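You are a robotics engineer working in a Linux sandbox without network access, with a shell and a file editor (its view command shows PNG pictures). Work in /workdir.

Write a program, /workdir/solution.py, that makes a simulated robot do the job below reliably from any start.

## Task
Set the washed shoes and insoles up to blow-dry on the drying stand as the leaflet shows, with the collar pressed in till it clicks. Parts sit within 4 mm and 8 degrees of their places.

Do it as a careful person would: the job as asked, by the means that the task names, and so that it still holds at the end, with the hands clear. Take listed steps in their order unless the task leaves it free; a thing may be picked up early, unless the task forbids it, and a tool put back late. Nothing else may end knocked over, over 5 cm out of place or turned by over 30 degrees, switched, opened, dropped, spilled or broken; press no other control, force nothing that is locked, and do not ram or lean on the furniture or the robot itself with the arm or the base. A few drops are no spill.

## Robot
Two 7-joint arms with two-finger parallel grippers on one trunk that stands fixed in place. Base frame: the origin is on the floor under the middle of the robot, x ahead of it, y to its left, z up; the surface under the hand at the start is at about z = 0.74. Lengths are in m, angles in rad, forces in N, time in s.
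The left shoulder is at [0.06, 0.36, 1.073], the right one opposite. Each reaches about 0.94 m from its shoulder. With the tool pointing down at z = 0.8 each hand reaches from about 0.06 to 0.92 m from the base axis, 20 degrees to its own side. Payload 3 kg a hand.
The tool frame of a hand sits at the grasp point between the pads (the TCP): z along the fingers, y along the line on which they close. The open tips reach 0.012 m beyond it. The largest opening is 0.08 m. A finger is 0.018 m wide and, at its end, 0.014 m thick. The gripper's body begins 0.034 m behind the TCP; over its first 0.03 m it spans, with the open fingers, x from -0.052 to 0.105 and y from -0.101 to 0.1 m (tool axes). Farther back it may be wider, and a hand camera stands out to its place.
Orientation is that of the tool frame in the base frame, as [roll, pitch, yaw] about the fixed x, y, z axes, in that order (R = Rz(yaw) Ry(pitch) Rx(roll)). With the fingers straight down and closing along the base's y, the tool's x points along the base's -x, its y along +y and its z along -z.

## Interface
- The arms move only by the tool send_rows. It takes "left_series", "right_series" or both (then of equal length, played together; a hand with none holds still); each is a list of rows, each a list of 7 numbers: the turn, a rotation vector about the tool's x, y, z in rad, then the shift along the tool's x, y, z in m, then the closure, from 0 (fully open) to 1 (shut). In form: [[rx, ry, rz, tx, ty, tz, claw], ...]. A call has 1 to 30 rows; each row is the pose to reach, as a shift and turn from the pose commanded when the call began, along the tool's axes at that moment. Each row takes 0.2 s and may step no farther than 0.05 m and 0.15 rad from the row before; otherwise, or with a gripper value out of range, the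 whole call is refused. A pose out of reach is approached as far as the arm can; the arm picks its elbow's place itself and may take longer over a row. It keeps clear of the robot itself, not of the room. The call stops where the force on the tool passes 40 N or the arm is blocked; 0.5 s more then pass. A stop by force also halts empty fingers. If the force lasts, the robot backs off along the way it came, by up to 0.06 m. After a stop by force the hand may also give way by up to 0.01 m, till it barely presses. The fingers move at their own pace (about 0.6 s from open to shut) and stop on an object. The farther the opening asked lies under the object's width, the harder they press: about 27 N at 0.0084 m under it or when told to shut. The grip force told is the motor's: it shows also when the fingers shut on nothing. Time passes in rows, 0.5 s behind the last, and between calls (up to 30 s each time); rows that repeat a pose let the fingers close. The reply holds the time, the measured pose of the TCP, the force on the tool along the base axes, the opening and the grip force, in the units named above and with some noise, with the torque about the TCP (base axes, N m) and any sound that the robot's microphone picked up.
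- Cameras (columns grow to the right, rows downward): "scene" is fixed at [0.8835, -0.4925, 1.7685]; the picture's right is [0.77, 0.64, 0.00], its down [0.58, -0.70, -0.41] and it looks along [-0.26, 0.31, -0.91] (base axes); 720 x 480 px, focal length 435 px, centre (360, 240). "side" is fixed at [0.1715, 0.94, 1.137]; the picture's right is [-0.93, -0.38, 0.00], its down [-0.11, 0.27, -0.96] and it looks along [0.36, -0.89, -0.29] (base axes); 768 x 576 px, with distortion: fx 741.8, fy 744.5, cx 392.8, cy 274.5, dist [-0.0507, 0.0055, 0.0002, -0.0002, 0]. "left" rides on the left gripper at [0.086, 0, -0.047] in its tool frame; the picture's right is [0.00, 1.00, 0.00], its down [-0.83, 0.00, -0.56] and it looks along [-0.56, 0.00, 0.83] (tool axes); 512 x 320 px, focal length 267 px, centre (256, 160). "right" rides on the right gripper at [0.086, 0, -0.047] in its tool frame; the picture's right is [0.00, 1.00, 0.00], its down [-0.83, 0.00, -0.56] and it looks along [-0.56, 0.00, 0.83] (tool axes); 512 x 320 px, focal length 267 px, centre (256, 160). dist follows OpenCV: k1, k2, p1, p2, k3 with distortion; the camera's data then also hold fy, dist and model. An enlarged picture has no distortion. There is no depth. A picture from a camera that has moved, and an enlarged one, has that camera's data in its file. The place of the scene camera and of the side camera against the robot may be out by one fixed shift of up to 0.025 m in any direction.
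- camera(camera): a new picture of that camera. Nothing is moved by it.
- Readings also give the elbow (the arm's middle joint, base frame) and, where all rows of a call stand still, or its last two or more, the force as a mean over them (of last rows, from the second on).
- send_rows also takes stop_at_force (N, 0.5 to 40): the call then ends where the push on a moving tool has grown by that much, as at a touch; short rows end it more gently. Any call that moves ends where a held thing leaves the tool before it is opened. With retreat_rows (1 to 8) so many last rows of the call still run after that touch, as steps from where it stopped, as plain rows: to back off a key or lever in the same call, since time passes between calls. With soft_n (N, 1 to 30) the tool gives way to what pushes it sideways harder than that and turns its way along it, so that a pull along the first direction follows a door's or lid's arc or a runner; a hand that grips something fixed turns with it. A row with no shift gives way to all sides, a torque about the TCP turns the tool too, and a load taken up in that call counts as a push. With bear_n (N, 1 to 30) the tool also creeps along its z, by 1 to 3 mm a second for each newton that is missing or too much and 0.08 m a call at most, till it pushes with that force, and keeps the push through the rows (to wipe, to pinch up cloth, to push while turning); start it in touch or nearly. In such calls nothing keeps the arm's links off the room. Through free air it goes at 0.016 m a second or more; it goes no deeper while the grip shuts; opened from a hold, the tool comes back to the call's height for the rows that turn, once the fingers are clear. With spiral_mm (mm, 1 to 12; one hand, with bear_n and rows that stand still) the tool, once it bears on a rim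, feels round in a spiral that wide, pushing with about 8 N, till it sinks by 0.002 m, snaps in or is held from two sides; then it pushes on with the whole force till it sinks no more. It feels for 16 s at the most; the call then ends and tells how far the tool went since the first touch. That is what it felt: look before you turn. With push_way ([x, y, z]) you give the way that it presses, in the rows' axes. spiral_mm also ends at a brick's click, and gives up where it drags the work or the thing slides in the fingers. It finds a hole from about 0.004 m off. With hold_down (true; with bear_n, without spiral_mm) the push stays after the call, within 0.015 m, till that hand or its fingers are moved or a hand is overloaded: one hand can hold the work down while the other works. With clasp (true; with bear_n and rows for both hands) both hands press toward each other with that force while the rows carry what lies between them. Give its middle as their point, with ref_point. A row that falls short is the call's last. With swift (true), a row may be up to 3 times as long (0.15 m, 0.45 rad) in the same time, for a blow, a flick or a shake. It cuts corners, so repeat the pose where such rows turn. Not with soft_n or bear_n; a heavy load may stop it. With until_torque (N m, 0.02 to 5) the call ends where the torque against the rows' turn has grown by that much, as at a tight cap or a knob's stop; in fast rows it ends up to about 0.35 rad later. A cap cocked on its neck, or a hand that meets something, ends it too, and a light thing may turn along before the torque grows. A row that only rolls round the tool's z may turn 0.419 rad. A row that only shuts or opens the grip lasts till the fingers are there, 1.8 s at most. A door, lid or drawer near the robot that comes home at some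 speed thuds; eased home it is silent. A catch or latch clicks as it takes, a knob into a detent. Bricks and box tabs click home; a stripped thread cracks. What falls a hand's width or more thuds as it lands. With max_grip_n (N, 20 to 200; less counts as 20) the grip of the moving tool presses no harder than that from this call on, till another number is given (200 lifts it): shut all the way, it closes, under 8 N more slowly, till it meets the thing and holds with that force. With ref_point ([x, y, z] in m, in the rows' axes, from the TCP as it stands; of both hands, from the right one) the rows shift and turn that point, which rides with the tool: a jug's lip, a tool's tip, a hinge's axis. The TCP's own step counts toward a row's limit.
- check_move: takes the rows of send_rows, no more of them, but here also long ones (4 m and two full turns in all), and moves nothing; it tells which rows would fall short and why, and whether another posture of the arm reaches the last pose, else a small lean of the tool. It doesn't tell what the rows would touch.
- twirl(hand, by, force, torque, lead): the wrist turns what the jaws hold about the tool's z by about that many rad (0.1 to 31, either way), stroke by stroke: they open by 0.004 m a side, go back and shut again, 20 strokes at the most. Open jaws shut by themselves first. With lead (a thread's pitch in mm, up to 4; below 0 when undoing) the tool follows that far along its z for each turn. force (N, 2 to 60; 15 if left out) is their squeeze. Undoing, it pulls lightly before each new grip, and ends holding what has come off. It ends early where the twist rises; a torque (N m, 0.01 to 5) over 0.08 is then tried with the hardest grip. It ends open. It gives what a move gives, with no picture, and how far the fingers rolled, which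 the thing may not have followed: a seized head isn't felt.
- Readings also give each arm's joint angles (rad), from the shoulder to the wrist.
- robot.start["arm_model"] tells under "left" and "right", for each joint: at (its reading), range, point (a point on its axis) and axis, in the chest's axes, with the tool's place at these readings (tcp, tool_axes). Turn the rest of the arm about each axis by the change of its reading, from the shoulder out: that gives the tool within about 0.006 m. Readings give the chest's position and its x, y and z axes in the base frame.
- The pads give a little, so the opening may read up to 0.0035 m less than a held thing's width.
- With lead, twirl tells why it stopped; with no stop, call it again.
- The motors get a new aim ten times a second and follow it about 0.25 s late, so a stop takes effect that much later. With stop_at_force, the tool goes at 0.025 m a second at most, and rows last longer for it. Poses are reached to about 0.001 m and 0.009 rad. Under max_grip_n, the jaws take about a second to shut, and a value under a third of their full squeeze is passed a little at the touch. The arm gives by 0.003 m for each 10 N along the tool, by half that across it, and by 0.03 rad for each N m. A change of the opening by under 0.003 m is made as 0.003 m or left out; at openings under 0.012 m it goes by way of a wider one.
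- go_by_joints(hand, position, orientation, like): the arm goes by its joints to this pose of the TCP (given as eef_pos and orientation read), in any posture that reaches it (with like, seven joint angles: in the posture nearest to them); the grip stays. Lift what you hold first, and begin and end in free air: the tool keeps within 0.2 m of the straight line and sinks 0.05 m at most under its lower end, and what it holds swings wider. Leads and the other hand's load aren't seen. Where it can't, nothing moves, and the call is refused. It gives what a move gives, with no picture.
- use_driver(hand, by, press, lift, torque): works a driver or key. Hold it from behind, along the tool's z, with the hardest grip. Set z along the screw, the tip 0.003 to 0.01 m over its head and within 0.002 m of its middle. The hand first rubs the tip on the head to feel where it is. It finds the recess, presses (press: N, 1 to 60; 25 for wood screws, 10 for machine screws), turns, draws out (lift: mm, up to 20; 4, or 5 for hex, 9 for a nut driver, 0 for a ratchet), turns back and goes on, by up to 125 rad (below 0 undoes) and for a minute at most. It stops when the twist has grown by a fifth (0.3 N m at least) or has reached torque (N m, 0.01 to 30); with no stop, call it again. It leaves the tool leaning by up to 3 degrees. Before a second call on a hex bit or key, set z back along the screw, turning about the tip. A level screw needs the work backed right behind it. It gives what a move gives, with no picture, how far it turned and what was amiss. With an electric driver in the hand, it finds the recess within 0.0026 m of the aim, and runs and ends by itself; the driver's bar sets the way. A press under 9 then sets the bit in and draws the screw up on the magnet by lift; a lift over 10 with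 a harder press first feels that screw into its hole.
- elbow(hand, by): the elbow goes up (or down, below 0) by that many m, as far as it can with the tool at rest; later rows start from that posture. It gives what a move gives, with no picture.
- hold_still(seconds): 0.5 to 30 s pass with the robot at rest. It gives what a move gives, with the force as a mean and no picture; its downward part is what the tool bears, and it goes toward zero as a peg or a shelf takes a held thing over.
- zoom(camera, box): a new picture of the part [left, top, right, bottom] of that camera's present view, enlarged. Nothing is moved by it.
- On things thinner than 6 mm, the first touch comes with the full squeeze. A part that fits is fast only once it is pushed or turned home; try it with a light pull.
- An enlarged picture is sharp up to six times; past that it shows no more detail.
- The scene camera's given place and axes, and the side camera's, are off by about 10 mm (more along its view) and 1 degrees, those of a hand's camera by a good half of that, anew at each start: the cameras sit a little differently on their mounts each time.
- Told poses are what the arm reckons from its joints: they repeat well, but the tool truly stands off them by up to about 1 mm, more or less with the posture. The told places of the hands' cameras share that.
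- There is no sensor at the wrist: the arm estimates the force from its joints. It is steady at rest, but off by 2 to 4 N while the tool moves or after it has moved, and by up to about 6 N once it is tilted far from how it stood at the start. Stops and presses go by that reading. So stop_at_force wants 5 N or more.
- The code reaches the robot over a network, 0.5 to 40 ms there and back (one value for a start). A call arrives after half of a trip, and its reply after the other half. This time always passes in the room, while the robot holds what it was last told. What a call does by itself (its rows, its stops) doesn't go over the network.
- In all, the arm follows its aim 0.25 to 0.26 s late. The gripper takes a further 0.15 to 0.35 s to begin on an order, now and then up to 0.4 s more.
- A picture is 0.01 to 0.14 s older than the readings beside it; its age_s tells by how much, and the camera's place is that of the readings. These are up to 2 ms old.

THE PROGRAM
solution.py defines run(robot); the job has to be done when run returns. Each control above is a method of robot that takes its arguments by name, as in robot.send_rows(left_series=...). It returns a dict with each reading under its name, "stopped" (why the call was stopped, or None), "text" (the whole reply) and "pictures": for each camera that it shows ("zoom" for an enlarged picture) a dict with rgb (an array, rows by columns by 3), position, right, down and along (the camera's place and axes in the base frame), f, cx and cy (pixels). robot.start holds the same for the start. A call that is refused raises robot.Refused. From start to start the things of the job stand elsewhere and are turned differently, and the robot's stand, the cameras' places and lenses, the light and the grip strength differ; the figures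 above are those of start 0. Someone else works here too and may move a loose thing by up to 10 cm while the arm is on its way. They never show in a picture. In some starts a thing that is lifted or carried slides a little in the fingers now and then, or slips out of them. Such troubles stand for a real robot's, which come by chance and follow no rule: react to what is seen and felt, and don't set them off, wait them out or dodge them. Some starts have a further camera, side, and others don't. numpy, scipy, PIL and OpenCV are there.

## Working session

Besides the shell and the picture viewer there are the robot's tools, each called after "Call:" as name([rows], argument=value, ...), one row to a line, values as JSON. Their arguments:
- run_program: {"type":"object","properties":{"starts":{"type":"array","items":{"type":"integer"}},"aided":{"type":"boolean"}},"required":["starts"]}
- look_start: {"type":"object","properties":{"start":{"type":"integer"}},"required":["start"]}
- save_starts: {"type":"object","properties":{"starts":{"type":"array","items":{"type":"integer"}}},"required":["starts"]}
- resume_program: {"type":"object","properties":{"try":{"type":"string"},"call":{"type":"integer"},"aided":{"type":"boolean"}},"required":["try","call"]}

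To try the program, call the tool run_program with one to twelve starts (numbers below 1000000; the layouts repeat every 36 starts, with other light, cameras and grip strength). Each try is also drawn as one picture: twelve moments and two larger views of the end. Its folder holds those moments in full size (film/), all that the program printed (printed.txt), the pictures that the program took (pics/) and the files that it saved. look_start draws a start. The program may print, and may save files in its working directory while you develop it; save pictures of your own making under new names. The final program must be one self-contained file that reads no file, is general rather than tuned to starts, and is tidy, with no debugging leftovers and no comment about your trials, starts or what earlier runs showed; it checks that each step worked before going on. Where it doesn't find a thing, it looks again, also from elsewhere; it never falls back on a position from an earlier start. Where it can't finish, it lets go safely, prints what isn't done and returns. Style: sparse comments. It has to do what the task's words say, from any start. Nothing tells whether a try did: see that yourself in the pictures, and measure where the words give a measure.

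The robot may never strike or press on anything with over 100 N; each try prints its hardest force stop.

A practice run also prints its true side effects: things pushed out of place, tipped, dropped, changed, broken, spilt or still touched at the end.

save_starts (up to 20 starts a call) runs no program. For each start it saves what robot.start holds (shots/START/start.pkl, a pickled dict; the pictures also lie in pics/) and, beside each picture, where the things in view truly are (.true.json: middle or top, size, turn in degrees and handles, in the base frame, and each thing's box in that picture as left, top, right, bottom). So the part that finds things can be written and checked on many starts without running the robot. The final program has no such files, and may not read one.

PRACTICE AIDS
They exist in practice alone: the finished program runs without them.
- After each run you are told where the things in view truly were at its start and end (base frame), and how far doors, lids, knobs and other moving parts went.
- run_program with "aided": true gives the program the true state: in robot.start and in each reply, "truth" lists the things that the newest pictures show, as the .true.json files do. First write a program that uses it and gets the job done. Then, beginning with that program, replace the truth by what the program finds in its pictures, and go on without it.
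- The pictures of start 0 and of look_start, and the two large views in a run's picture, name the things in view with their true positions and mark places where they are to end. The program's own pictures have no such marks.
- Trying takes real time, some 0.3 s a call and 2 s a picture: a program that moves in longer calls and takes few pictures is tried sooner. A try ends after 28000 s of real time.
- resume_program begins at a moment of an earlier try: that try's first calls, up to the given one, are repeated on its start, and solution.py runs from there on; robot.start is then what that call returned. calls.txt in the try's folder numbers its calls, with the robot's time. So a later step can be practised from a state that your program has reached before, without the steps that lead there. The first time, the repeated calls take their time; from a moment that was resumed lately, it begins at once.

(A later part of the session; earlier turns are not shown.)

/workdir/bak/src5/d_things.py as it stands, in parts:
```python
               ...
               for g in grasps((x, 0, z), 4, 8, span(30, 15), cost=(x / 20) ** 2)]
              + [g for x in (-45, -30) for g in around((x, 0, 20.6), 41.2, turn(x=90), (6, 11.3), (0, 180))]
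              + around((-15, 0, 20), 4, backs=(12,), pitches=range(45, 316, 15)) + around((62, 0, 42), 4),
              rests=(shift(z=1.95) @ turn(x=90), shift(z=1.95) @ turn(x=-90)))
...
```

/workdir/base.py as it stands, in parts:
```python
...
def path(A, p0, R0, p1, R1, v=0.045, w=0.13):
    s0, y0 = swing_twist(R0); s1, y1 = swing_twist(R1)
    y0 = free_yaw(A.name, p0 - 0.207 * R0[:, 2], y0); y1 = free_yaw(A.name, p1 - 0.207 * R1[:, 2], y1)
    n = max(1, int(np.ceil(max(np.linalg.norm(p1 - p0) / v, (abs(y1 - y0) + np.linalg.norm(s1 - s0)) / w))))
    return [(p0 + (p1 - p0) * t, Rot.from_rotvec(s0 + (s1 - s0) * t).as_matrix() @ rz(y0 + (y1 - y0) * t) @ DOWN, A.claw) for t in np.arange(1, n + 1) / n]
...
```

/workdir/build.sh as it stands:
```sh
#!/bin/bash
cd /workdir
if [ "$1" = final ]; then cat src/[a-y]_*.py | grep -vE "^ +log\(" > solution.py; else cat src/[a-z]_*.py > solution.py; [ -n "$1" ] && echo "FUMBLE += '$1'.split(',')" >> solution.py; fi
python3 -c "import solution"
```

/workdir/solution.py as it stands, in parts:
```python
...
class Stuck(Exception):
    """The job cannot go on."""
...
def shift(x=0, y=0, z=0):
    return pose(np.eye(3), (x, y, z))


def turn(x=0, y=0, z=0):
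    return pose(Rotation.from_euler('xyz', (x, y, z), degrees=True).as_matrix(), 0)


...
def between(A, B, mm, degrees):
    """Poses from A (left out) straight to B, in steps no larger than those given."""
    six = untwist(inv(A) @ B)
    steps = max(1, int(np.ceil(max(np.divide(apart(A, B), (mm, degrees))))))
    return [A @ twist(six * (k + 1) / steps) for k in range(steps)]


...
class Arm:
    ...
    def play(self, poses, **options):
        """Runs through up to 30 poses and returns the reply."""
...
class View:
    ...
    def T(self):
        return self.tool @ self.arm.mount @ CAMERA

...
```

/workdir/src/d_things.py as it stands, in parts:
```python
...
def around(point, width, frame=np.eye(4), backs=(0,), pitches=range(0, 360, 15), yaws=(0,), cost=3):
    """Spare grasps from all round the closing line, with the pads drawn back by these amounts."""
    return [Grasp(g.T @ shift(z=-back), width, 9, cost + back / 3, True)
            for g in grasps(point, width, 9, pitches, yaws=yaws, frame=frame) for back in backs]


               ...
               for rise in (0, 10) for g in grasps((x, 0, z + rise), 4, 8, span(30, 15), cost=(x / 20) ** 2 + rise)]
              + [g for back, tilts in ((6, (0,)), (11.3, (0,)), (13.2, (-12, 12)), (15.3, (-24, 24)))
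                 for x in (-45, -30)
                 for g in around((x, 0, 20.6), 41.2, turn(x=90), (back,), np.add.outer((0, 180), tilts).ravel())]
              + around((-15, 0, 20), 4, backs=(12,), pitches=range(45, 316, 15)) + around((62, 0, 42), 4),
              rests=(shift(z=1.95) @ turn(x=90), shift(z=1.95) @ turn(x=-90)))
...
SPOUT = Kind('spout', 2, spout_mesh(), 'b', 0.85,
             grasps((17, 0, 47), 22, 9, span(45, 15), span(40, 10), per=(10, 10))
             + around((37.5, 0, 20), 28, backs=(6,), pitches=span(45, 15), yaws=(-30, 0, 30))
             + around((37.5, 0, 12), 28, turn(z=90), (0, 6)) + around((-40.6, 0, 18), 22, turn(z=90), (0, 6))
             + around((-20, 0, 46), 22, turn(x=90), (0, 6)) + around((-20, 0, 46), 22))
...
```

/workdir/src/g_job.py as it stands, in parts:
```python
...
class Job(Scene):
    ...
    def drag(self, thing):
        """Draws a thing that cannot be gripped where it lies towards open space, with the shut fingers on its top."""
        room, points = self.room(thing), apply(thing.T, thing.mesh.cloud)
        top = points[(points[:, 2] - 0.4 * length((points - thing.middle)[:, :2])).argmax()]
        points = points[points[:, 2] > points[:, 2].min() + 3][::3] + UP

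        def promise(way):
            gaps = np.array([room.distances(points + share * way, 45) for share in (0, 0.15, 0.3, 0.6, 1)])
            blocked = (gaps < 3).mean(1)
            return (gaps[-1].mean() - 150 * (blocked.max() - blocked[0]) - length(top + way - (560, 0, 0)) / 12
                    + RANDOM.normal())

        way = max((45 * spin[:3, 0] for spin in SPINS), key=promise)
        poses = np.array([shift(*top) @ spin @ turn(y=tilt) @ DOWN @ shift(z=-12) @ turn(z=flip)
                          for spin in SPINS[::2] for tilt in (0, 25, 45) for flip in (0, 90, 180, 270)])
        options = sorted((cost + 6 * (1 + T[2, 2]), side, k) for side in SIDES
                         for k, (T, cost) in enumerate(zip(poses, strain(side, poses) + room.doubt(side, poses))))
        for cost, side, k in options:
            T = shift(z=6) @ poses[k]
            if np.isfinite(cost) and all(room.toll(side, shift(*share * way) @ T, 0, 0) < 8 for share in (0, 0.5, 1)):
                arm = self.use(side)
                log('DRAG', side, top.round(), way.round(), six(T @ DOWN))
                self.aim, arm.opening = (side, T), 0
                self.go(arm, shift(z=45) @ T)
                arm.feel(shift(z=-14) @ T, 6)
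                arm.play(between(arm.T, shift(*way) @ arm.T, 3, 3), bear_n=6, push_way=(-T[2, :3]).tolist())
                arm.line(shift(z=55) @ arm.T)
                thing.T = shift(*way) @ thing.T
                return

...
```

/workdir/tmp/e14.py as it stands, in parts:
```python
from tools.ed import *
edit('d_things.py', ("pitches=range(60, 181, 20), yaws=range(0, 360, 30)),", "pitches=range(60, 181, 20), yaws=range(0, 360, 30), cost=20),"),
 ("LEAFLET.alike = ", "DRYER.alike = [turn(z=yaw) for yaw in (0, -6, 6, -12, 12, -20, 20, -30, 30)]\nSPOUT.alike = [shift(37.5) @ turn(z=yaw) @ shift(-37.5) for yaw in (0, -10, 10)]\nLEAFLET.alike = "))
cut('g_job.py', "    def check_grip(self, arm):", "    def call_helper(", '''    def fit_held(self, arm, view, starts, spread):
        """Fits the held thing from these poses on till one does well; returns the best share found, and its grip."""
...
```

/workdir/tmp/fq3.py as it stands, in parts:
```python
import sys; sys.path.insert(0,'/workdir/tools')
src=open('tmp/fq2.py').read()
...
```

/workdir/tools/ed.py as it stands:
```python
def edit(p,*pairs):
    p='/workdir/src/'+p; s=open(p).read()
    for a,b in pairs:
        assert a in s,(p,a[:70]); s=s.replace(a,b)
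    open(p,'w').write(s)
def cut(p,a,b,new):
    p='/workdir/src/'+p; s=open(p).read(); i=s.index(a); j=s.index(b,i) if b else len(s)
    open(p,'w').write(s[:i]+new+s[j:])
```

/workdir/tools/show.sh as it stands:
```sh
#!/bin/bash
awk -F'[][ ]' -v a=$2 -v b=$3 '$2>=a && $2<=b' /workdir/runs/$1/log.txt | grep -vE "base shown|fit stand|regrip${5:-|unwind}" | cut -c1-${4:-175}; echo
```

```bash
cd /workdir; tools/show.sh 057_start121 228 545 200 | grep -vE "fit (shoe|spout|joiner|collar|cartr|dryer|insole rack|dryer holder)"; tools/show.sh 057_start127 298 470 200 | grep -vE "fit (shoe|spout|insole|collar|cartr|dryer)"
```

```text
[229 305s]   open left 0 -> gap 3.6 F [-0.1 -1.5  1. ] q [-0.    0.87  0.01  1.49 -0.01  0.78 -1.83]
[230 305s]  grip insole q 1.00 delta [ 0.  -0.1  0.   0.   0.  -0. ]
[230 305s] PUT [550.1 177.6  12.1  -6.   -0.    7. ] tool [559.5 183.1  51.9  -6.   -0.    7. ] F [-0.1 -1.5  1. ]
[232 308s]   rows {} F [ 1.2 -0.7  0.8] gap 0.0 STOP stopped in row 6 (left hand): the held thing left the tool; the commanded pose is now the measured one []
[232 308s] MISHAP the insole slipped out of the fingers
[234 311s] TRUTH off washed insole 416.8 [708. 367.   2.] -98.0 90
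[241 320s] find insole 1.26 [738.6 361.1   2.   90.    0.  -98.8]
[253 340s] find insole 1.48 [739.  361.2   1.9  90.    0.  -98.6]
[261 352s]  fit insole 3 q 0.87 [573.8 -24.8  12.    4.5  -0.    6.7] moved 1.2 1.2
[261 352s] plan insole 59.1 1 Handover
[261 352s] TAKE left insole grasp [-47.7  12.9  20.6 -90.    0.   12. ] opening 48.2 tool [725.7 411.5  14.9   0.  -12.  -98.6]
[265 363s]  fit insole 1 q 0.95 [738.3 361.    1.9  90.    0.  -98.7] moved 0.7 0.1
[267 364s]  fit insole 1 q 0.96 [738.1 361.5   1.9  90.    0.  -98.7] moved 0.5 0.0
[273 372s]   rows {'stop_at_force': 6} F [-1.4 -0.3  3.1] gap 0.0486 STOP stopped in row 1 (left hand): FORCE []
[277 376s]   rows {} F [-1.  -2.5  2.1] gap 0.0 STOP stopped in row 2 (left hand): the force on the tool passed its limit at 40 N (the readings are from after the stop); the commanded pose is now the 
[277 376s]   open left 0 -> gap 0.0 F [-1.  -2.5  2.1] q [-0.17  0.85  0.06  1.62  0.23  0.74 -2.02]
[278 378s]   open left 48.2 -> gap 48.6 F [-1.  -2.5  1.7] q [-0.17  0.85  0.06  1.62  0.23  0.74 -2.02]
[278 378s] MISHAP the insole is not well between the fingers
[282 384s] TRUTH off washed insole 417.2 [701. 368.   2.] -94.0 90
[288 392s] find insole 1.34 [732.3 364.3   1.9  90.    0.  -94.4]
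[298 408s] find insole 1.34 [731.9 364.8   1.9  90.    0.  -94.3]
[308 422s]  fit insole 3 q 0.93 [573.9 -25.   12.    4.6  -0.    6.7] moved 0.2 0.1
[308 422s] plan insole 58.0 1 Handover
[308 422s] TAKE left insole grasp [ -47.7   12.9   20.6   90.     0.  -168. ] opening 59.2 tool [714.9 414.   14.9  -0.   12.   85.7]
[311 432s]  fit insole 1 q 0.93 [731.8 364.4   1.9  90.    0.  -94.6] moved 0.4 0.2
[313 432s]  fit insole 1 q 0.92 [731.4 364.1   1.9  90.    0.  -94.5] moved 0.5 0.0
[323 444s]   open left 0 -> gap 0.0 F [0.7 0.  8.3] q [-0.11  0.82 -0.01  1.69  0.34  0.7   1.11]
[324 447s]   open left 59.2 -> gap 59.0 F [ 0.4 -0.4  1.3] q [-0.11  0.82 -0.01  1.69  0.34  0.7   1.11]
[324 447s] MISHAP the insole is not well between the fingers
[338 469s] find insole 1.25 [738.8 364.8   1.9  90.    0.  -92.6]
[348 486s] find insole 1.37 [738.7 365.1   2.   90.    0.  -92.6]
[360 502s]  fit insole 3 q 0.95 [574.1 -25.3  12.    4.5  -0.    6.6] moved 0.2 0.1
[360 502s] plan insole 62.3 1 Handover
[360 502s] TAKE left insole grasp [-51.2  14.   20.6 -90.    0.   24. ] opening 59.2 tool [720.4 417.2  15.9  -0.  -24.  -92.6]
[364 513s]  fit insole 1 q 0.96 [738.7 365.    2.   90.    0.  -92.5] moved 0.1 0.1
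[366 514s]  fit insole 1 q 0.97 [738.3 364.1   2.   90.   -0.  -92.4] moved 1.0 0.0
[372 521s]   rows {'stop_at_force': 6} F [0.8 0.2 1.7] gap 0.059 STOP stopped in row 1 (left hand): FORCE []
[376 526s]   open left 0 -> gap 0.0 F [0.3 0.9 6.9] q [-0.38  0.88  0.26  1.62  0.29  0.78 -2.04]
[377 528s]   open left 59.2 -> gap 59.3 F [ 0.1 -0.5  1.7] q [-0.39  0.88  0.26  1.62  0.29  0.78 -2.04]
[377 528s] MISHAP the insole is not well between the fingers
[381 535s] TRUTH off washed insole 409.7 [706. 358.   2.] -89.0 90
[387 542s] find insole 1.22 [737.3 357.1   1.9  90.   -0.  -89.7]
[397 559s] find insole 1.42 [737.2 357.2   1.9  90.    0.  -89.6]
[406 572s]  fit insole 3 q 0.88 [574.2 -25.5  12.    4.5  -0.    6.6] moved 0.2 0.0
[406 572s] plan insole 63.1 1 Handover
[406 572s] DRAG left [704. 358.   4.] [-43. -12.   0.] [704.4 358.1  21.9   0.    0.  -30. ]
[409 585s]   rows {'stop_at_force': 6} F [-0.3 -1.5  1.1] gap 0.0 STOP stopped in row 15 (left hand): FORCE []
[410 589s]   rows {'bear_n': 6} F [ 1.4 -2.1  5. ] gap 0.0 STOP  []
[411 590s] MISHAP there is no way to bring the insole to its place
[415 595s] TRUTH off washed insole 386.2 [662. 346.   2.] -90.0 90
[421 602s] find insole 1.2 [693.2 345.4   1.9  90.    0.  -89.8]
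[432 622s] find insole 1.37 [693.5 345.2   1.9  90.    0.  -89.7]
[440 634s]  fit insole 3 q 0.86 [573.7 -25.   12.    4.5  -0.    6.5] moved 0.5 0.1
[440 634s] plan insole 61.1 1 Handover
[440 634s] TAKE left insole grasp [ -36.2   14.    20.6   90.     0.  -156. ] opening 59.2 tool [672.7 381.3  15.9  -0.   24.   90.3]
[443 644s]  fit insole 1 q 0.89 [693.6 344.8   1.9  90.    0.  -89.9] moved 0.3 0.2
[445 645s]  fit insole 1 q 0.89 [693.3 344.7   1.9  90.    0.  -89.9] moved 0.2 0.0
[451 652s]   rows {'stop_at_force': 6} F [0.5 0.1 1.8] gap 0.059 STOP stopped in row 1 (left hand): FORCE []
[455 657s]   open left 0 -> gap 0.0 F [ 0.2 -0.9  7.2] q [ 0.    0.74 -0.12  1.84  0.76  0.76  0.88]
[456 660s]   open left 59.2 -> gap 59.3 F [-1.1 -1.   0.4] q [ 0.    0.74 -0.12  1.84  0.76  0.76  0.87]
[456 660s] MISHAP the insole is not well between the fingers
[462 671s] TRUTH off washed insole 374.6 [671. 332.   2.] -87.0 90
[468 678s] find insole 1.2 [702.  332.5   2.   90.    0.  -86.9]
[479 698s] find insole 1.29 [701.7 332.1   1.9  90.    0.  -86.8]
[488 711s]  fit insole 3 q 0.94 [574.  -25.3  12.    4.5  -0.    6.6] moved 0.5 0.0
[488 711s] plan insole 61.1 1 Handover
[488 711s] TAKE left insole grasp [-36.2  14.   20.6 -90.    0.   24. ] opening 59.2 tool [679.1 367.2  15.9   0.  -24.  -86.8]
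[491 720s]  fit insole 1 q 0.97 [701.7 332.6   1.9  90.    0.  -86.8] moved 0.4 0.1
[493 721s]  fit insole 1 q 0.97 [701.9 332.1   1.9  90.    0.  -86.7] moved 0.5 0.1
[499 729s]   rows {'stop_at_force': 6} F [ 0.  -1.6  0.6] gap 0.059 STOP stopped in row 2 (left hand): FORCE []
[503 733s]   rows {} F [-1.1 -1.4  0.9] gap 0.0 STOP stopped in row 1 (left hand): the force on the tool passed its limit at 40 N (the readings are from after the stop); the commanded pose is now the 
[503 733s]   open left 0 -> gap 0.0 F [-1.1 -1.4  0.9] q [-0.38  0.77  0.32  1.88  0.36  0.58 -1.97]
[504 735s]   open left 59.2 -> gap 59.8 F [-0.8  1.  -0.3] q [-0.38  0.77  0.31  1.88  0.36  0.59 -1.97]
[504 735s] MISHAP the insole is not well between the fingers
[510 745s] TRUTH off washed insole 362.2 [687. 314.   2.] -85.0 90
[516 752s] find insole 1.24 [717.9 315.8   2.   90.    0.  -85. ]
[525 767s] find insole 1.3 [718.2 316.1   2.   90.   -0.  -84.8]
[533 778s]  fit insole 3 q 0.95 [574.1 -25.3  12.    4.6  -0.    6.6] moved 0.2 0.1
[533 778s] plan insole 62.9 1 Handover
[533 778s] TAKE left insole grasp [-45.   11.3  20.6 -90.    0.    0. ] opening 59.2 tool [693.7 359.   13.3  -0.   -0.  -84.8]
[536 787s]  fit insole 1 q 0.88 [718.4 316.3   2.   90.   -0.  -84.9] moved 0.3 0.0
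[538 788s]  fit insole 1 q 0.90 [718.3 315.6   2.   90.   -0.  -85. ] moved 0.7 0.1

[301 412s]   open right 0 -> gap 19.2 F [-0.4  0.5 -0.7] q [-0.06  1.13 -0.01  0.99  0.    1.02 -0.67]
[302 412s]  grip joiner q 0.91 delta [-0.8 -0.1  0.5 -0.1 -0.4  0. ]
[302 412s] PUT [ 699.  -114.5   18.    -0.    -0.    42.5] tool [ 699.  -114.5   70.5   -0.    -0.    42.5] F [-0.4  0.5 -0.7]
[304 415s]   rows {} F [ 0.5 -0.7  0.1] gap 0.0 STOP stopped in row 7 (right hand): the held thing left the tool; the commanded pose is now the measured one []
[304 415s] MISHAP the joiner slipped out of the fingers
[307 420s] TRUTH off pipe joiner 356.0 [ 872. -353.   15.] -88.0 90
[314 429s] FLIP
[314 429s] FLIP
[314 429s] FLIP
[314 429s] FLIP
[314 429s] find joiner 0.94 [ 855.5 -377.9   12.   -10.1  -84.6 -138.6]
[314 429s] FLIP
[314 429s] FLIP
[314 429s] FLIP
[314 429s] find joiner 1.41 [ 841.9 -353.6   14.9   91.9   79.7   94.1]
[327 452s] FLIP
[327 452s] FLIP
[327 452s] FLIP
[327 452s] find joiner 1.55 [ 841.7 -353.9   15.    91.1   76.5   93.2]
[338 468s]  fit joiner 3 q 0.94 [726.1 -29.5  18.   -0.    0.  102.7] moved 0.1 0.0
[338 468s] plan joiner inf 0 []
[338 468s] DRAG right [ 872. -352.   29.] [-23. -39.   0.] [ 868.  -355.    46.3   25.     0.   -60. ]
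[342 481s]   rows {'stop_at_force': 6} F [ 0.4 -0.2  0.8] gap 0.0 STOP stopped in row 14 (right hand): FORCE []
[343 483s]   rows {'bear_n': 6} F [-0.3 -0.1 -0.3] gap 0.0 STOP stopped in row 6 (right hand): the force on the tool passed its limit at 40 N (the readings are from after the stop); the commanded pose
[344 484s] MISHAP there is no way to bring the joiner to its place
[348 489s] TRUTH off pipe joiner 364.0 [ 881. -357.   14.] -94.0 90
[355 498s] FLIP
[355 498s] FLIP
[355 498s] FLIP
[355 498s] FLIP
[355 498s] find joiner 1.52 [ 850.3 -354.1   14.7  -91.1   68.9  -94.7]
[368 517s] FLIP
[368 517s] find joiner 1.62 [ 850.3 -354.2   14.8  -90.5   71.4  -94.5]
[378 533s]  fit joiner 3 q 0.91 [726.  -30.2  18.   -0.    0.  102.6] moved 0.3 0.0
[378 533s] plan joiner inf 0 []
[378 533s] DRAG right [ 881. -357.   29.] [-32. -32.   0.] [ 876.1 -356.9   46.   -25.     0.    90. ]
[381 543s]   rows {'stop_at_force': 6} F [-0.6  0.3  1. ] gap 0.0 STOP stopped in row 14 (right hand): FORCE []
[382 546s]   rows {'bear_n': 6} F [-0.2 -0.1 -0.5] gap 0.0 STOP  []
[383 548s] MISHAP there is no way to bring the joiner to its place
[388 556s] TRUTH off pipe joiner 377.5 [ 887. -370.   15.] 80.0 90
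[395 565s] FLIP
[395 565s] FLIP
[395 565s] FLIP
[395 565s] FLIP
[395 565s] find joiner 1.58 [ 856.7 -364.2   15.    90.6  -47.9   79.8]
[408 583s] FLIP
[408 583s] find joiner 1.69 [ 856.2 -364.5   14.9   90.1  -46.3   80.2]
[419 600s]  fit joiner 3 q 0.90 [726.1 -29.6  18.   -0.    0.  102.6] moved 0.2 0.0
[419 600s] plan joiner inf 0 []
[419 600s] DRAG right [ 887. -367.   29.] [-39. -23.   0.] [ 882.2 -364.9   46.     0.    25.   150. ]
[422 611s]   rows {'stop_at_force': 6} F [-0.6  0.6 -0.1] gap 0.0 STOP stopped in row 15 (right hand): FORCE []
[423 612s]   rows {'bear_n': 6} F [-0.5  0.5  1.1] gap 0.0 STOP stopped in row 6 (right hand): the force on the tool passed its limit at 40 N (the readings are from after the stop); the commanded pose
[424 614s] MISHAP there is no way to bring the joiner to its place
[430 625s] TRUTH off pipe joiner 383.1 [ 886. -376.   14.] 78.0 90
[437 634s] FLIP
[437 634s] FLIP
[437 634s] FLIP
[437 634s] find joiner 1.73 [ 856.3 -369.2   14.6   90.1  -41.6   77.8]
[450 652s] FLIP
[450 652s] FLIP
[450 652s] find joiner 1.69 [ 856.2 -368.8   14.7   89.9  -48.7   77.5]
[461 669s]  fit joiner 3 q 0.97 [726.2 -29.7  18.   -0.    0.  102.7] moved 0.3 0.0
[461 669s] plan joiner 70.2 1 Handover
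[461 669s] DRAG right [ 886. -374.   29.] [-43. -12.   0.] [ 881.8 -376.4   45.9  -25.     0.   120. ]
[464 679s]   rows {'stop_at_force': 6} F [ 0.6 -0.5 -0.6] gap 0.0 STOP stopped in row 15 (right hand): FORCE []
[465 683s]   rows {'bear_n': 6} F [ 0.7 -0.1  4.1] gap 0.0 STOP  []
[466 684s] MISHAP there is no way to bring the joiner to its place
```

```bash
cd /workdir; tools/show.sh 057_start121 538 575 170 | grep -vE "fit "; for f in runs/0[3-5]*/log.txt; do awk -v f=$(basename $(dirname $f)) '/TAKE/{t=""; if($5=="insole" && $0 ~ / 20.6 /){t=$0; sub(/.*grasp/,"",t); gsub(/ +/," ",t)}} /open (left|right) 0 ->/{ if(t!=""){ g=$0; sub(/.*gap /,"",g); sub(/ q .*/,"",g); gsub(/ +/," ",g); print f, t, "->", g; t=""} }' $f; done | cut -c1-170
```

```text
[548 800s]   open left 0 -> gap 43.7 F [-2.6 -1.2  2.7] q [-0.18  0.77  0.18  1.84 -0.24  0.56 -1.33]
[549 800s]  grip insole q 0.96 delta [-0.2  1.4  0.3 -0.  -0.1  0.5]
[564 818s] across insole 0.99 [ 0.7  0.  -1.3  0.  -0.1 -0. ] truth-est [ 0.1  0.6 -0.6] tilt 30/30
[569 826s]   open right 0 -> gap 3.6 F [-1.6 -0.9  1.6] q [ 0.47  0.02  0.    2.54 -0.87  0.08 -0.6 ]
[571 828s]   open left 59.2 -> gap 59.5 F [-2.5 -1.5  0.1] q [ 0.27  0.67  0.21  1.57  0.58  1.7  -0.9 ]
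[574 835s] plan insole 14.6 1 InHand
[574 835s] PUT [548.9 176.8  12.1  -6.   -0.    6.9] tool [ 578.2  184.6   59.9    6.     0.  -173.1] F [ 0.3 -0.5  0.8]

038_start15  [-45. 11.3 20.6 -90. 0. 0. ] opening 59.2 tool [661.3 296.2 13.3 -0. 0. -94.6] -> 43.4 F [-0.1 0.8 -0.5]
057_start121  [-47.7 12.9 20.6 -90. 0. 12. ] opening 48.2 tool [725.7 411.5 14.9 0. -12. -98.6] -> 0.0 F [-1. -2.5 2.1]
057_start121  [ -47.7 12.9 20.6 90. 0. -168. ] opening 59.2 tool [714.9 414. 14.9 -0. 12. 85.7] -> 0.0 F [0.7 0. 8.3]
057_start121  [-51.2 14. 20.6 -90. 0. 24. ] opening 59.2 tool [720.4 417.2 15.9 -0. -24. -92.6] -> 0.0 F [0.3 0.9 6.9]
057_start121  [ -36.2 14. 20.6 90. 0. -156. ] opening 59.2 tool [672.7 381.3 15.9 -0. 24. 90.3] -> 0.0 F [ 0.2 -0.9 7.2]
057_start121  [-36.2 14. 20.6 -90. 0. 24. ] opening 59.2 tool [679.1 367.2 15.9 0. -24. -86.8] -> 0.0 F [-1.1 -1.4 0.9]
057_start121  [-45. 11.3 20.6 -90. 0. 0. ] opening 59.2 tool [693.7 359. 13.3 -0. -0. -84.8] -> 43.7 F [-2.6 -1.2 2.7]
```

```bash
cd /workdir; ls runs/057_start127/pics | grep -E "^3[2-5]" | head -20; for f in runs/0[3-5]*/log.txt; do awk -v f=$(basename $(dirname $f)) '/plan/{k=$4} /DRAG/{t=$0; sub(/.*DRAG/,"",t); gsub(/ +/," ",t)} /bear_n.: 6}/{ if(t!=""){ g=$0; sub(/.*F /,"",g); gsub(/ +/," ",g); print f, k, t, "->", substr(g,1,60); t=""} }' $f; done | cut -c1-190
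```

```text
329_right.json
329_right.png
330_zoom.json
330_zoom.png
333_zoom.json
333_zoom.png
336_zoom.json
336_zoom.png
343_zoom.json
343_zoom.png
348_right.json
348_right.png
351_right.json
351_right.png
356_right.json
356_right.png
038_start15 shoe  right [502. 56. 67.] [ 43. -12. 0.] [502.1 56.3 84.6 0. 0. 90. ] -> [ 1.4 0.4 -0.7] gap 0.0 STOP []
038_start15 insole  left [688. 265. 4.] [-43. -12. 0.] [688.3 265. 21.9 0. 0. -60. ] -> [2.2 1.6 6.4] gap 0.0 STOP []
042_start50 shoe  left [556. -10. 80.] [-43. 12. 0.] [556.5 -9.9 98. 0. 0. -90. ] -> [-2.4 -0.2 -0.1] gap 0.0 STOP []
042_start50 shoe  right [554. -9. 80.] [-43. 12. 0.] [554.3 -8.8 98. 0. 0. 90. ] -> [ 2.8 -2. 1.8] gap 0.0 STOP []
043_start58 collar  right [474. -17. 56.] [-12. 43. 0.] [474.3 -17.3 73.7 0. 0. 60. ] -> [ 0.6 -4.4 5.5] gap 0.0 STOP []
043_start58 collar  left [481. 10. 55.] [-22. 39. 0.] [480.7 10.1 73.3 0. 0. -60. ] -> [ 0.5 -1.4 0.6] gap 0.0 STOP []
043_start58 collar  right [476. 24. 55.] [-22. 39. 0.] [475.9 24.2 72.5 0. 0. 120. ] -> [ 1.6 -2.4 7. ] gap 0.0 STOP []
048_start49 dryer  left [249. 582. 53.] [ 12. -43. 0.] [253.9 584.7 70.4 0. 25. 30. ] -> [0.6 0. 5. ] gap 0.0 STOP []
057_start121 insole  left [704. 358. 4.] [-43. -12. 0.] [704.4 358.1 21.9 0. 0. -30. ] -> [ 1.4 -2.1 5. ] gap 0.0 STOP []
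057_start127 joiner  right [ 872. -352. 29.] [-23. -39. 0.] [ 868. -355. 46.3 25. 0. -60. ] -> [-0.3 -0.1 -0.3] gap 0.0 STOP stopped in row 6 (right hand):
057_start127 joiner  right [ 881. -357. 29.] [-32. -32. 0.] [ 876.1 -356.9 46. -25. 0. 90. ] -> [-0.2 -0.1 -0.5] gap 0.0 STOP []
057_start127 joiner  right [ 887. -367. 29.] [-39. -23. 0.] [ 882.2 -364.9 46. 0. 25. 150. ] -> [-0.5 0.5 1.1] gap 0.0 STOP stopped in row 6 (right hand): t
057_start127 joiner  right [ 886. -374. 29.] [-43. -12. 0.] [ 881.8 -376.4 45.9 -25. 0. 120. ] -> [ 0.7 -0.1 4.1] gap 0.0 STOP []
```

```bash
cd /workdir; cat > tmp/e1.py <<'EOF'
import sys,re; sys.path.insert(0,'/workdir/tools')
from ed import *
cut('d_things.py','              + [g for back, tilts in ((6, (0,))','              + around((-15, 0, 20), 4, backs','''              + [g for x in (-45, -30) for g in around((x, 0, 20.6), 41.2, turn(x=90), (6, 11.3), (0, 180))]
''')
edit('g_job.py',('''                arm.play(between(arm.T, shift(*way) @ arm.T, 3, 3), bear_n=6, push_way=(-T[2, :3]).tolist())
''','''                arm.play(between(arm.T, shift(*way) @ arm.T, 3, 3), bear_n=6, push_way=(-T[2, :3]).tolist(),
                         stop_at_force=15)
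'''))
EOF
python3 tmp/e1.py; ./build.sh; cat >> solution.py <<'EOF'
_bring = Job.bring
def bring(s, seats):
    if seats[0].kind is SPOUT: raise Stuck('test over')
    _bring(s, seats)
Job.bring = bring
EOF
```

```text
(no output)
```

Call:
resume_program(try="057_start127", call=338, aided=true)

```text
start 127: the program ran to its end; ended at 729 s after 151 calls; force stops 0; side effects: none; picture: runs/058_start127/film.png
truly, at the start (base frame, m): drying stand middle [0.647, -0.052, 0.761], turned -17.0 degrees; washed green shoe middle [0.517, 0.231, 0.774], turned 86.0 degrees; washed insole middle [0.898, 0.276, 0.782], turned -104.0 degrees; pipe joiner middle [0.836, -0.41, 0.771], turned -75.0 degrees; air spout middle [0.485, -0.288, 0.768], turned 146.0 degrees; washed green shoe middle [0.667, 0.304, 0.774], turned -51.0 degrees; washed insole middle [0.937, 0.266, 0.782], turned -104.0 degrees; pipe joiner middle [0.641, -0.545, 0.771], turned 81.0 degrees; air spout middle [0.529, -0.422, 0.768], turned 40.0 degrees; scent cartridge middle [0.621, -0.434, 0.751], turned -83.0 degrees; travel hair dryer middle [0.685, -0.313, 0.762], turned 122.0 degrees; dryer collar middle [0.703, -0.445, 0.76], turned -104.0 degrees; wooden dryer holder middle [0.838, -0.29, 0.758], turned -90.0 degrees
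truly, at the end (base frame, m): drying stand middle [0.647, -0.052, 0.761], turned -17.0 degrees; washed green shoe middle [0.604, 0.008, 0.786], turned -17.0 degrees; washed insole middle [0.62, 0.065, 0.784], turned -17.0 degrees; pipe joiner middle [0.872, -0.353, 0.755], turned -88.0 degrees; air spout middle [0.485, -0.288, 0.768], turned 146.0 degrees; washed green shoe middle [0.577, -0.076, 0.786], turned -17.0 degrees; washed insole middle [0.559, -0.134, 0.784], turned -17.0 degrees; pipe joiner middle [0.726, -0.031, 0.789], turned 149.0 degrees; air spout middle [0.529, -0.422, 0.768], turned 40.0 degrees; scent cartridge middle [0.621, -0.434, 0.751], turned -83.0 degrees; travel hair dryer middle [0.685, -0.313, 0.762], turned 122.0 degrees; dryer collar middle [0.703, -0.445, 0.76], turned -104.0 degrees
Cannot go on: the stand cannot be found
Not in place: shoe, shoe, insole, insole, joiner, joiner, spout, spout, cartridge, collar, dryer
sho 0.8/0/0 sho 1.3/0/0 ins 1.9/0/5 ins 1.8/0/5 joi 87.2/0/0 joi 1.6/0/0 spo 263.1/163/0 spo 342.4/163/0 car 376.1/-66/0 col 362.9/0/0 dry 263.6/139/85
real 107 robot 729 calls 150 q3 0.48
```

```bash
cd /workdir; ./build.sh 'insole,insole,joiner,joiner'; cat >> solution.py <<'EOF'
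_bring = Job.bring
def bring(s, seats):
    if seats[0].kind is SPOUT: raise Stuck('test over')
    _bring(s, seats)
Job.bring = bring
EOF
```

```text
(no output)
```

Call:
run_program(starts=[127,114,115,118,124,119], aided=true)

```text
start 127: the program ran to its end; ended at 991 s after 669 calls; force stops 0; side effects: none; picture: runs/059_start127/film.png
truly, at the start (base frame, m): drying stand middle [0.647, -0.052, 0.761], turned -17.0 degrees; washed green shoe middle [0.517, 0.231, 0.774], turned 86.0 degrees; washed insole middle [0.898, 0.276, 0.782], turned -104.0 degrees; pipe joiner middle [0.836, -0.41, 0.771], turned -75.0 degrees; air spout middle [0.485, -0.288, 0.768], turned 146.0 degrees; washed green shoe middle [0.667, 0.304, 0.774], turned -51.0 degrees; washed insole middle [0.937, 0.266, 0.782], turned -104.0 degrees; pipe joiner middle [0.641, -0.545, 0.771], turned 81.0 degrees; air spout middle [0.529, -0.422, 0.768], turned 40.0 degrees; scent cartridge middle [0.621, -0.434, 0.751], turned -83.0 degrees; travel hair dryer middle [0.685, -0.313, 0.762], turned 122.0 degrees; dryer collar middle [0.703, -0.445, 0.76], turned -104.0 degrees; wooden dryer holder middle [0.838, -0.29, 0.758], turned -90.0 degrees
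truly, at the end (base frame, m): drying stand middle [0.647, -0.052, 0.761], turned -17.0 degrees; washed green shoe middle [0.578, -0.077, 0.786], turned -18.0 degrees; washed insole middle [0.559, -0.132, 0.784], turned -17.0 degrees; pipe joiner middle [0.726, -0.031, 0.789], turned -20.0 degrees; air spout middle [0.485, -0.288, 0.768], turned 146.0 degrees; washed green shoe middle [0.604, 0.007, 0.786], turned -17.0 degrees; washed insole middle [0.619, 0.065, 0.784], turned -17.0 degrees; pipe joiner middle [0.699, -0.115, 0.789], turned -124.0 degrees; air spout middle [0.529, -0.422, 0.768], turned 40.0 degrees; scent cartridge middle [0.621, -0.434, 0.751], turned -83.0 degrees; travel hair dryer middle [0.685, -0.313, 0.762], turned 122.0 degrees; dryer collar middle [0.703, -0.445, 0.76], turned -104.0 degrees
Cannot go on: test over
Not in place: spout, spout, cartridge, collar, dryer
sho 1.5/-1/0 sho 1.3/0/0 ins 1.1/0/0 ins 1.8/0/3 joi 0.9/0/0 joi 1.1/0/0 spo 263.1/163/0 spo 342.7/163/0 car 375.4/-66/0 col 362.2/0/0 dry 262.7/139/85
real 479 robot 991 calls 668 q3 1.34

start 114: the program ran to its end; ended at 2711 s after 2000 calls; force stops 1, the hardest at 40 N; side effects: none; picture: runs/059_start114/film.png
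truly, at the start (base frame, m): drying stand middle [0.788, 0.128, 0.761], turned -90.0 degrees; washed green shoe middle [0.615, 0.445, 0.774], turned 117.0 degrees; washed insole middle [0.844, 0.431, 0.782], turned -93.0 degrees; pipe joiner middle [0.701, -0.4, 0.771], turned -39.0 degrees; air spout middle [0.629, -0.154, 0.768], turned 37.0 degrees; washed green shoe middle [0.755, 0.417, 0.774], turned -97.0 degrees; washed insole middle [0.884, 0.43, 0.782], turned -93.0 degrees; pipe joiner middle [0.498, -0.044, 0.771], turned -168.0 degrees; air spout middle [0.789, -0.318, 0.768], turned -76.0 degrees; scent cartridge middle [0.588, -0.271, 0.751], turned 68.0 degrees; travel hair dryer middle [0.774, -0.106, 0.762], turned 14.0 degrees; dryer collar middle [0.705, -0.27, 0.76], turned -88.0 degrees; wooden dryer holder middle [0.816, -0.137, 0.758], turned -86.0 degrees
truly, at the end (base frame, m): drying stand middle [0.788, 0.128, 0.761], turned -90.0 degrees; washed green shoe middle [0.832, 0.188, 0.786], turned -90.0 degrees; washed insole middle [0.888, 0.188, 0.784], turned -90.0 degrees; pipe joiner middle [0.907, -0.342, 0.755], turned -33.0 degrees; air spout middle [0.629, -0.154, 0.768], turned 37.0 degrees; washed green shoe middle [0.743, 0.188, 0.786], turned -92.0 degrees; washed insole middle [0.684, 0.191, 0.784], turned -90.0 degrees; pipe joiner middle [0.832, 0.061, 0.789], turned 102.0 degrees; air spout middle [0.784, -0.321, 0.768], turned -84.0 degrees; scent cartridge middle [0.588, -0.271, 0.751], turned 68.0 degrees; travel hair dryer middle [0.774, -0.106, 0.762], turned 14.0 degrees; dryer collar middle [0.705, -0.27, 0.76], turned -88.0 degrees
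Cannot go on: there is no way to bring the joiner to its place
Not in place: joiner, spout, spout, cartridge, collar, dryer
sho 1.1/-2/0 sho 0.6/0/0 ins 2.5/0/3 ins 2.5/0/5 joi 88.6/0/0 joi 1.1/0/0 spo 282.6/127/0 spo 328.0/127/0 car 333.8/-22/0 col 280.8/0/0 dry 111.9/104/85
real 1245 robot 2711 calls 1999 q3 0.87

start 115: the program ran to its end; ended at 1903 s after 1207 calls; force stops 2, the hardest at 40 N; side effects: none; picture: runs/059_start115/film.png
truly, at the start (base frame, m): drying stand middle [0.753, 0.018, 0.761], turned -91.0 degrees; washed green shoe middle [0.477, 0.273, 0.774], turned 11.0 degrees; washed insole middle [0.869, 0.341, 0.782], turned -85.0 degrees; pipe joiner middle [0.691, -0.467, 0.771], turned 16.0 degrees; air spout middle [0.7, -0.256, 0.768], turned -118.0 degrees; washed green shoe middle [0.674, 0.375, 0.774], turned 54.0 degrees; washed insole middle [0.909, 0.345, 0.782], turned -85.0 degrees; pipe joiner middle [0.56, -0.288, 0.771], turned 100.0 degrees; air spout middle [0.702, -0.346, 0.768], turned -177.0 degrees; scent cartridge middle [0.853, -0.436, 0.751], turned 152.0 degrees; travel hair dryer middle [0.842, -0.312, 0.761], turned 37.0 degrees; dryer collar middle [0.461, -0.159, 0.76], turned -56.0 degrees
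truly, at the end (base frame, m): drying stand middle [0.753, 0.018, 0.761], turned -91.0 degrees; washed green shoe middle [0.798, 0.075, 0.786], turned -91.0 degrees; washed insole middle [0.651, 0.083, 0.784], turned -91.0 degrees; pipe joiner middle [0.795, -0.051, 0.789], turned 51.0 degrees; air spout middle [0.7, -0.256, 0.768], turned -118.0 degrees; washed green shoe middle [0.711, 0.078, 0.786], turned -92.0 degrees; washed insole middle [0.858, 0.077, 0.784], turned -91.0 degrees; pipe joiner middle [0.707, -0.049, 0.789], turned -138.0 degrees; air spout middle [0.702, -0.346, 0.768], turned -177.0 degrees; scent cartridge middle [0.853, -0.436, 0.751], turned 152.0 degrees; travel hair dryer middle [0.842, -0.312, 0.761], turned 37.0 degrees; dryer collar middle [0.461, -0.159, 0.76], turned -56.0 degrees
Cannot go on: test over
Not in place: spout, spout, cartridge, collar, dryer
sho 1.0/-1/0 sho 1.3/0/0 ins 2.4/0/3 ins 2.1/0/5 joi 0.1/0/0 joi 0.3/0/0 spo 251.1/-27/0 spo 266.6/-27/0 car 338.7/63/0 col 293.7/0/0 dry 204.7/128/85
real 904 robot 1903 calls 1206 q3 1.35

start 118: the program ran to its end; ended at 932 s after 654 calls; force stops 0; side effects: none; picture: runs/059_start118/film.png
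truly, at the start (base frame, m): drying stand middle [0.677, -0.017, 0.761], turned 15.0 degrees; washed green shoe middle [0.728, 0.471, 0.774], turned 154.0 degrees; washed insole middle [0.866, 0.314, 0.782], turned -92.0 degrees; pipe joiner middle [0.518, -0.289, 0.771], turned 103.0 degrees; air spout middle [0.594, -0.438, 0.768], turned 71.0 degrees; washed green shoe middle [0.682, 0.261, 0.774], turned 120.0 degrees; washed insole middle [0.906, 0.313, 0.782], turned -92.0 degrees; pipe joiner middle [0.562, -0.241, 0.771], turned -177.0 degrees; air spout middle [0.714, -0.242, 0.768], turned 31.0 degrees; scent cartridge middle [0.685, -0.326, 0.751], turned -97.0 degrees; travel hair dryer middle [0.875, -0.323, 0.761], turned 12.0 degrees; dryer collar middle [0.812, -0.489, 0.76], turned 121.0 degrees
truly, at the end (base frame, m): drying stand middle [0.677, -0.017, 0.761], turned 15.0 degrees; washed green shoe middle [0.608, 0.009, 0.786], turned 15.0 degrees; washed insole middle [0.646, -0.133, 0.784], turned 15.0 degrees; pipe joiner middle [0.731, 0.044, 0.789], turned -66.0 degrees; air spout middle [0.594, -0.438, 0.768], turned 71.0 degrees; washed green shoe middle [0.632, -0.075, 0.786], turned 16.0 degrees; washed insole middle [0.591, 0.067, 0.784], turned 15.0 degrees; pipe joiner middle [0.754, -0.04, 0.789], turned -37.0 degrees; air spout middle [0.714, -0.241, 0.768], turned 31.0 degrees; scent cartridge middle [0.685, -0.326, 0.751], turned -97.0 degrees; travel hair dryer middle [0.875, -0.323, 0.761], turned 12.0 degrees; dryer collar middle [0.812, -0.489, 0.76], turned 121.0 degrees
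Cannot go on: test over
Not in place: spout, spout, cartridge, collar, dryer
sho 1.3/1/0 sho 0.7/0/0 ins 1.4/0/5 ins 1.7/0/3 joi 1.9/0/0 joi 1.0/0/0 spo 197.6/16/0 spo 280.6/16/0 car 364.0/68/0 col 507.6/0/0 dry 365.4/-3/85
real 484 robot 932 calls 653 q3 0.95

start 124: the program ran to its end; ended at 1008 s after 662 calls; force stops 1, the hardest at 40 N; side effects: none; picture: runs/059_start124/film.png
truly, at the start (base frame, m): drying stand middle [0.642, -0.113, 0.761], turned 175.0 degrees; washed green shoe middle [0.522, 0.156, 0.774], turned 39.0 degrees; washed insole middle [0.82, 0.207, 0.782], turned -88.0 degrees; pipe joiner middle [0.753, -0.321, 0.771], turned -90.0 degrees; air spout middle [0.523, -0.327, 0.768], turned 61.0 degrees; washed green shoe middle [0.697, 0.285, 0.774], turned -88.0 degrees; washed insole middle [0.86, 0.209, 0.782], turned -88.0 degrees; pipe joiner middle [0.813, -0.425, 0.771], turned -36.0 degrees; air spout middle [0.658, -0.304, 0.768], turned 24.0 degrees; scent cartridge middle [0.668, -0.545, 0.751], turned 75.0 degrees; travel hair dryer middle [0.859, -0.524, 0.762], turned -55.0 degrees; dryer collar middle [0.655, -0.445, 0.76], turned -35.0 degrees; wooden insole holder middle [0.841, 0.208, 0.76], turned -88.0 degrees; wooden dryer holder middle [0.838, -0.34, 0.758], turned -90.0 degrees
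truly, at the end (base frame, m): drying stand middle [0.642, -0.113, 0.761], turned 175.0 degrees; washed green shoe middle [0.698, -0.161, 0.786], turned 175.0 degrees; washed insole middle [0.712, -0.015, 0.784], turned 175.0 degrees; pipe joiner middle [0.578, -0.063, 0.789], turned 138.0 degrees; air spout middle [0.523, -0.327, 0.768], turned 61.0 degrees; washed green shoe middle [0.705, -0.075, 0.786], turned 175.0 degrees; washed insole middle [0.694, -0.222, 0.784], turned 175.0 degrees; pipe joiner middle [0.571, -0.151, 0.789], turned -137.0 degrees; air spout middle [0.658, -0.304, 0.768], turned 24.0 degrees; scent cartridge middle [0.668, -0.545, 0.751], turned 75.0 degrees; travel hair dryer middle [0.859, -0.524, 0.762], turned -55.0 degrees; dryer collar middle [0.655, -0.445, 0.76], turned -35.0 degrees
Cannot go on: test over
Not in place: spout, spout, cartridge, collar, dryer
sho 1.3/0/0 sho 0.7/0/0 ins 1.4/0/3 ins 2.3/0/5 joi 0.3/0/0 joi 0.2/0/0 spo 248.0/-151/0 spo 167.8/-151/0 car 470.8/80/0 col 374.0/0/0 dry 585.5/130/85
real 507 robot 1008 calls 661 q3 0.75

start 119: the program ran to its end; ended at 1056 s after 861 calls; force stops 0; side effects: none; picture: runs/059_start119/film.png
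truly, at the start (base frame, m): drying stand middle [0.551, 0.076, 0.761], turned -7.0 degrees; washed green shoe middle [0.536, 0.378, 0.774], turned -126.0 degrees; washed insole middle [0.817, 0.401, 0.782], turned -90.0 degrees; pipe joiner middle [0.751, -0.331, 0.771], turned -120.0 degrees; air spout middle [0.806, 0.023, 0.768], turned -134.0 degrees; washed green shoe middle [0.733, 0.333, 0.774], turned -79.0 degrees; washed insole middle [0.857, 0.4, 0.782], turned -90.0 degrees; pipe joiner middle [0.537, -0.233, 0.771], turned -144.0 degrees; air spout middle [0.525, -0.127, 0.768], turned -176.0 degrees; scent cartridge middle [0.639, -0.166, 0.751], turned -171.0 degrees; travel hair dryer middle [0.85, -0.172, 0.817], turned -87.0 degrees; dryer collar middle [0.736, -0.189, 0.76], turned -158.0 degrees; wooden insole holder middle [0.839, 0.401, 0.76], turned -90.0 degrees; wooden dryer holder middle [0.847, -0.127, 0.758], turned -87.0 degrees
truly, at the end (base frame, m): drying stand middle [0.551, 0.076, 0.761], turned -7.0 degrees; washed green shoe middle [0.496, 0.126, 0.786], turned -6.0 degrees; washed insole middle [0.48, -0.02, 0.784], turned -7.0 degrees; pipe joiner middle [0.614, 0.024, 0.789], turned 119.0 degrees; air spout middle [0.806, 0.023, 0.768], turned -134.0 degrees; washed green shoe middle [0.487, 0.04, 0.786], turned -6.0 degrees; washed insole middle [0.502, 0.186, 0.784], turned -7.0 degrees; pipe joiner middle [0.624, 0.112, 0.789], turned 84.0 degrees; air spout middle [0.525, -0.127, 0.768], turned -176.0 degrees; scent cartridge middle [0.639, -0.166, 0.751], turned -171.0 degrees; travel hair dryer middle [0.85, -0.172, 0.817], turned -87.0 degrees; dryer collar middle [0.736, -0.189, 0.76], turned -158.0 degrees
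Cannot go on: test over
Not in place: spout, spout, cartridge, collar, dryer
sho 0.8/1/0 sho 1.3/1/0 ins 2.0/0/3 ins 1.4/0/4 joi 1.0/0/0 joi 0.5/0/0 spo 173.7/-169/0 spo 245.5/-127/0 car 231.8/16/0 col 258.1/0/0 dry 263.4/-80/2
real 518 robot 1056 calls 860 q3 0.60
```

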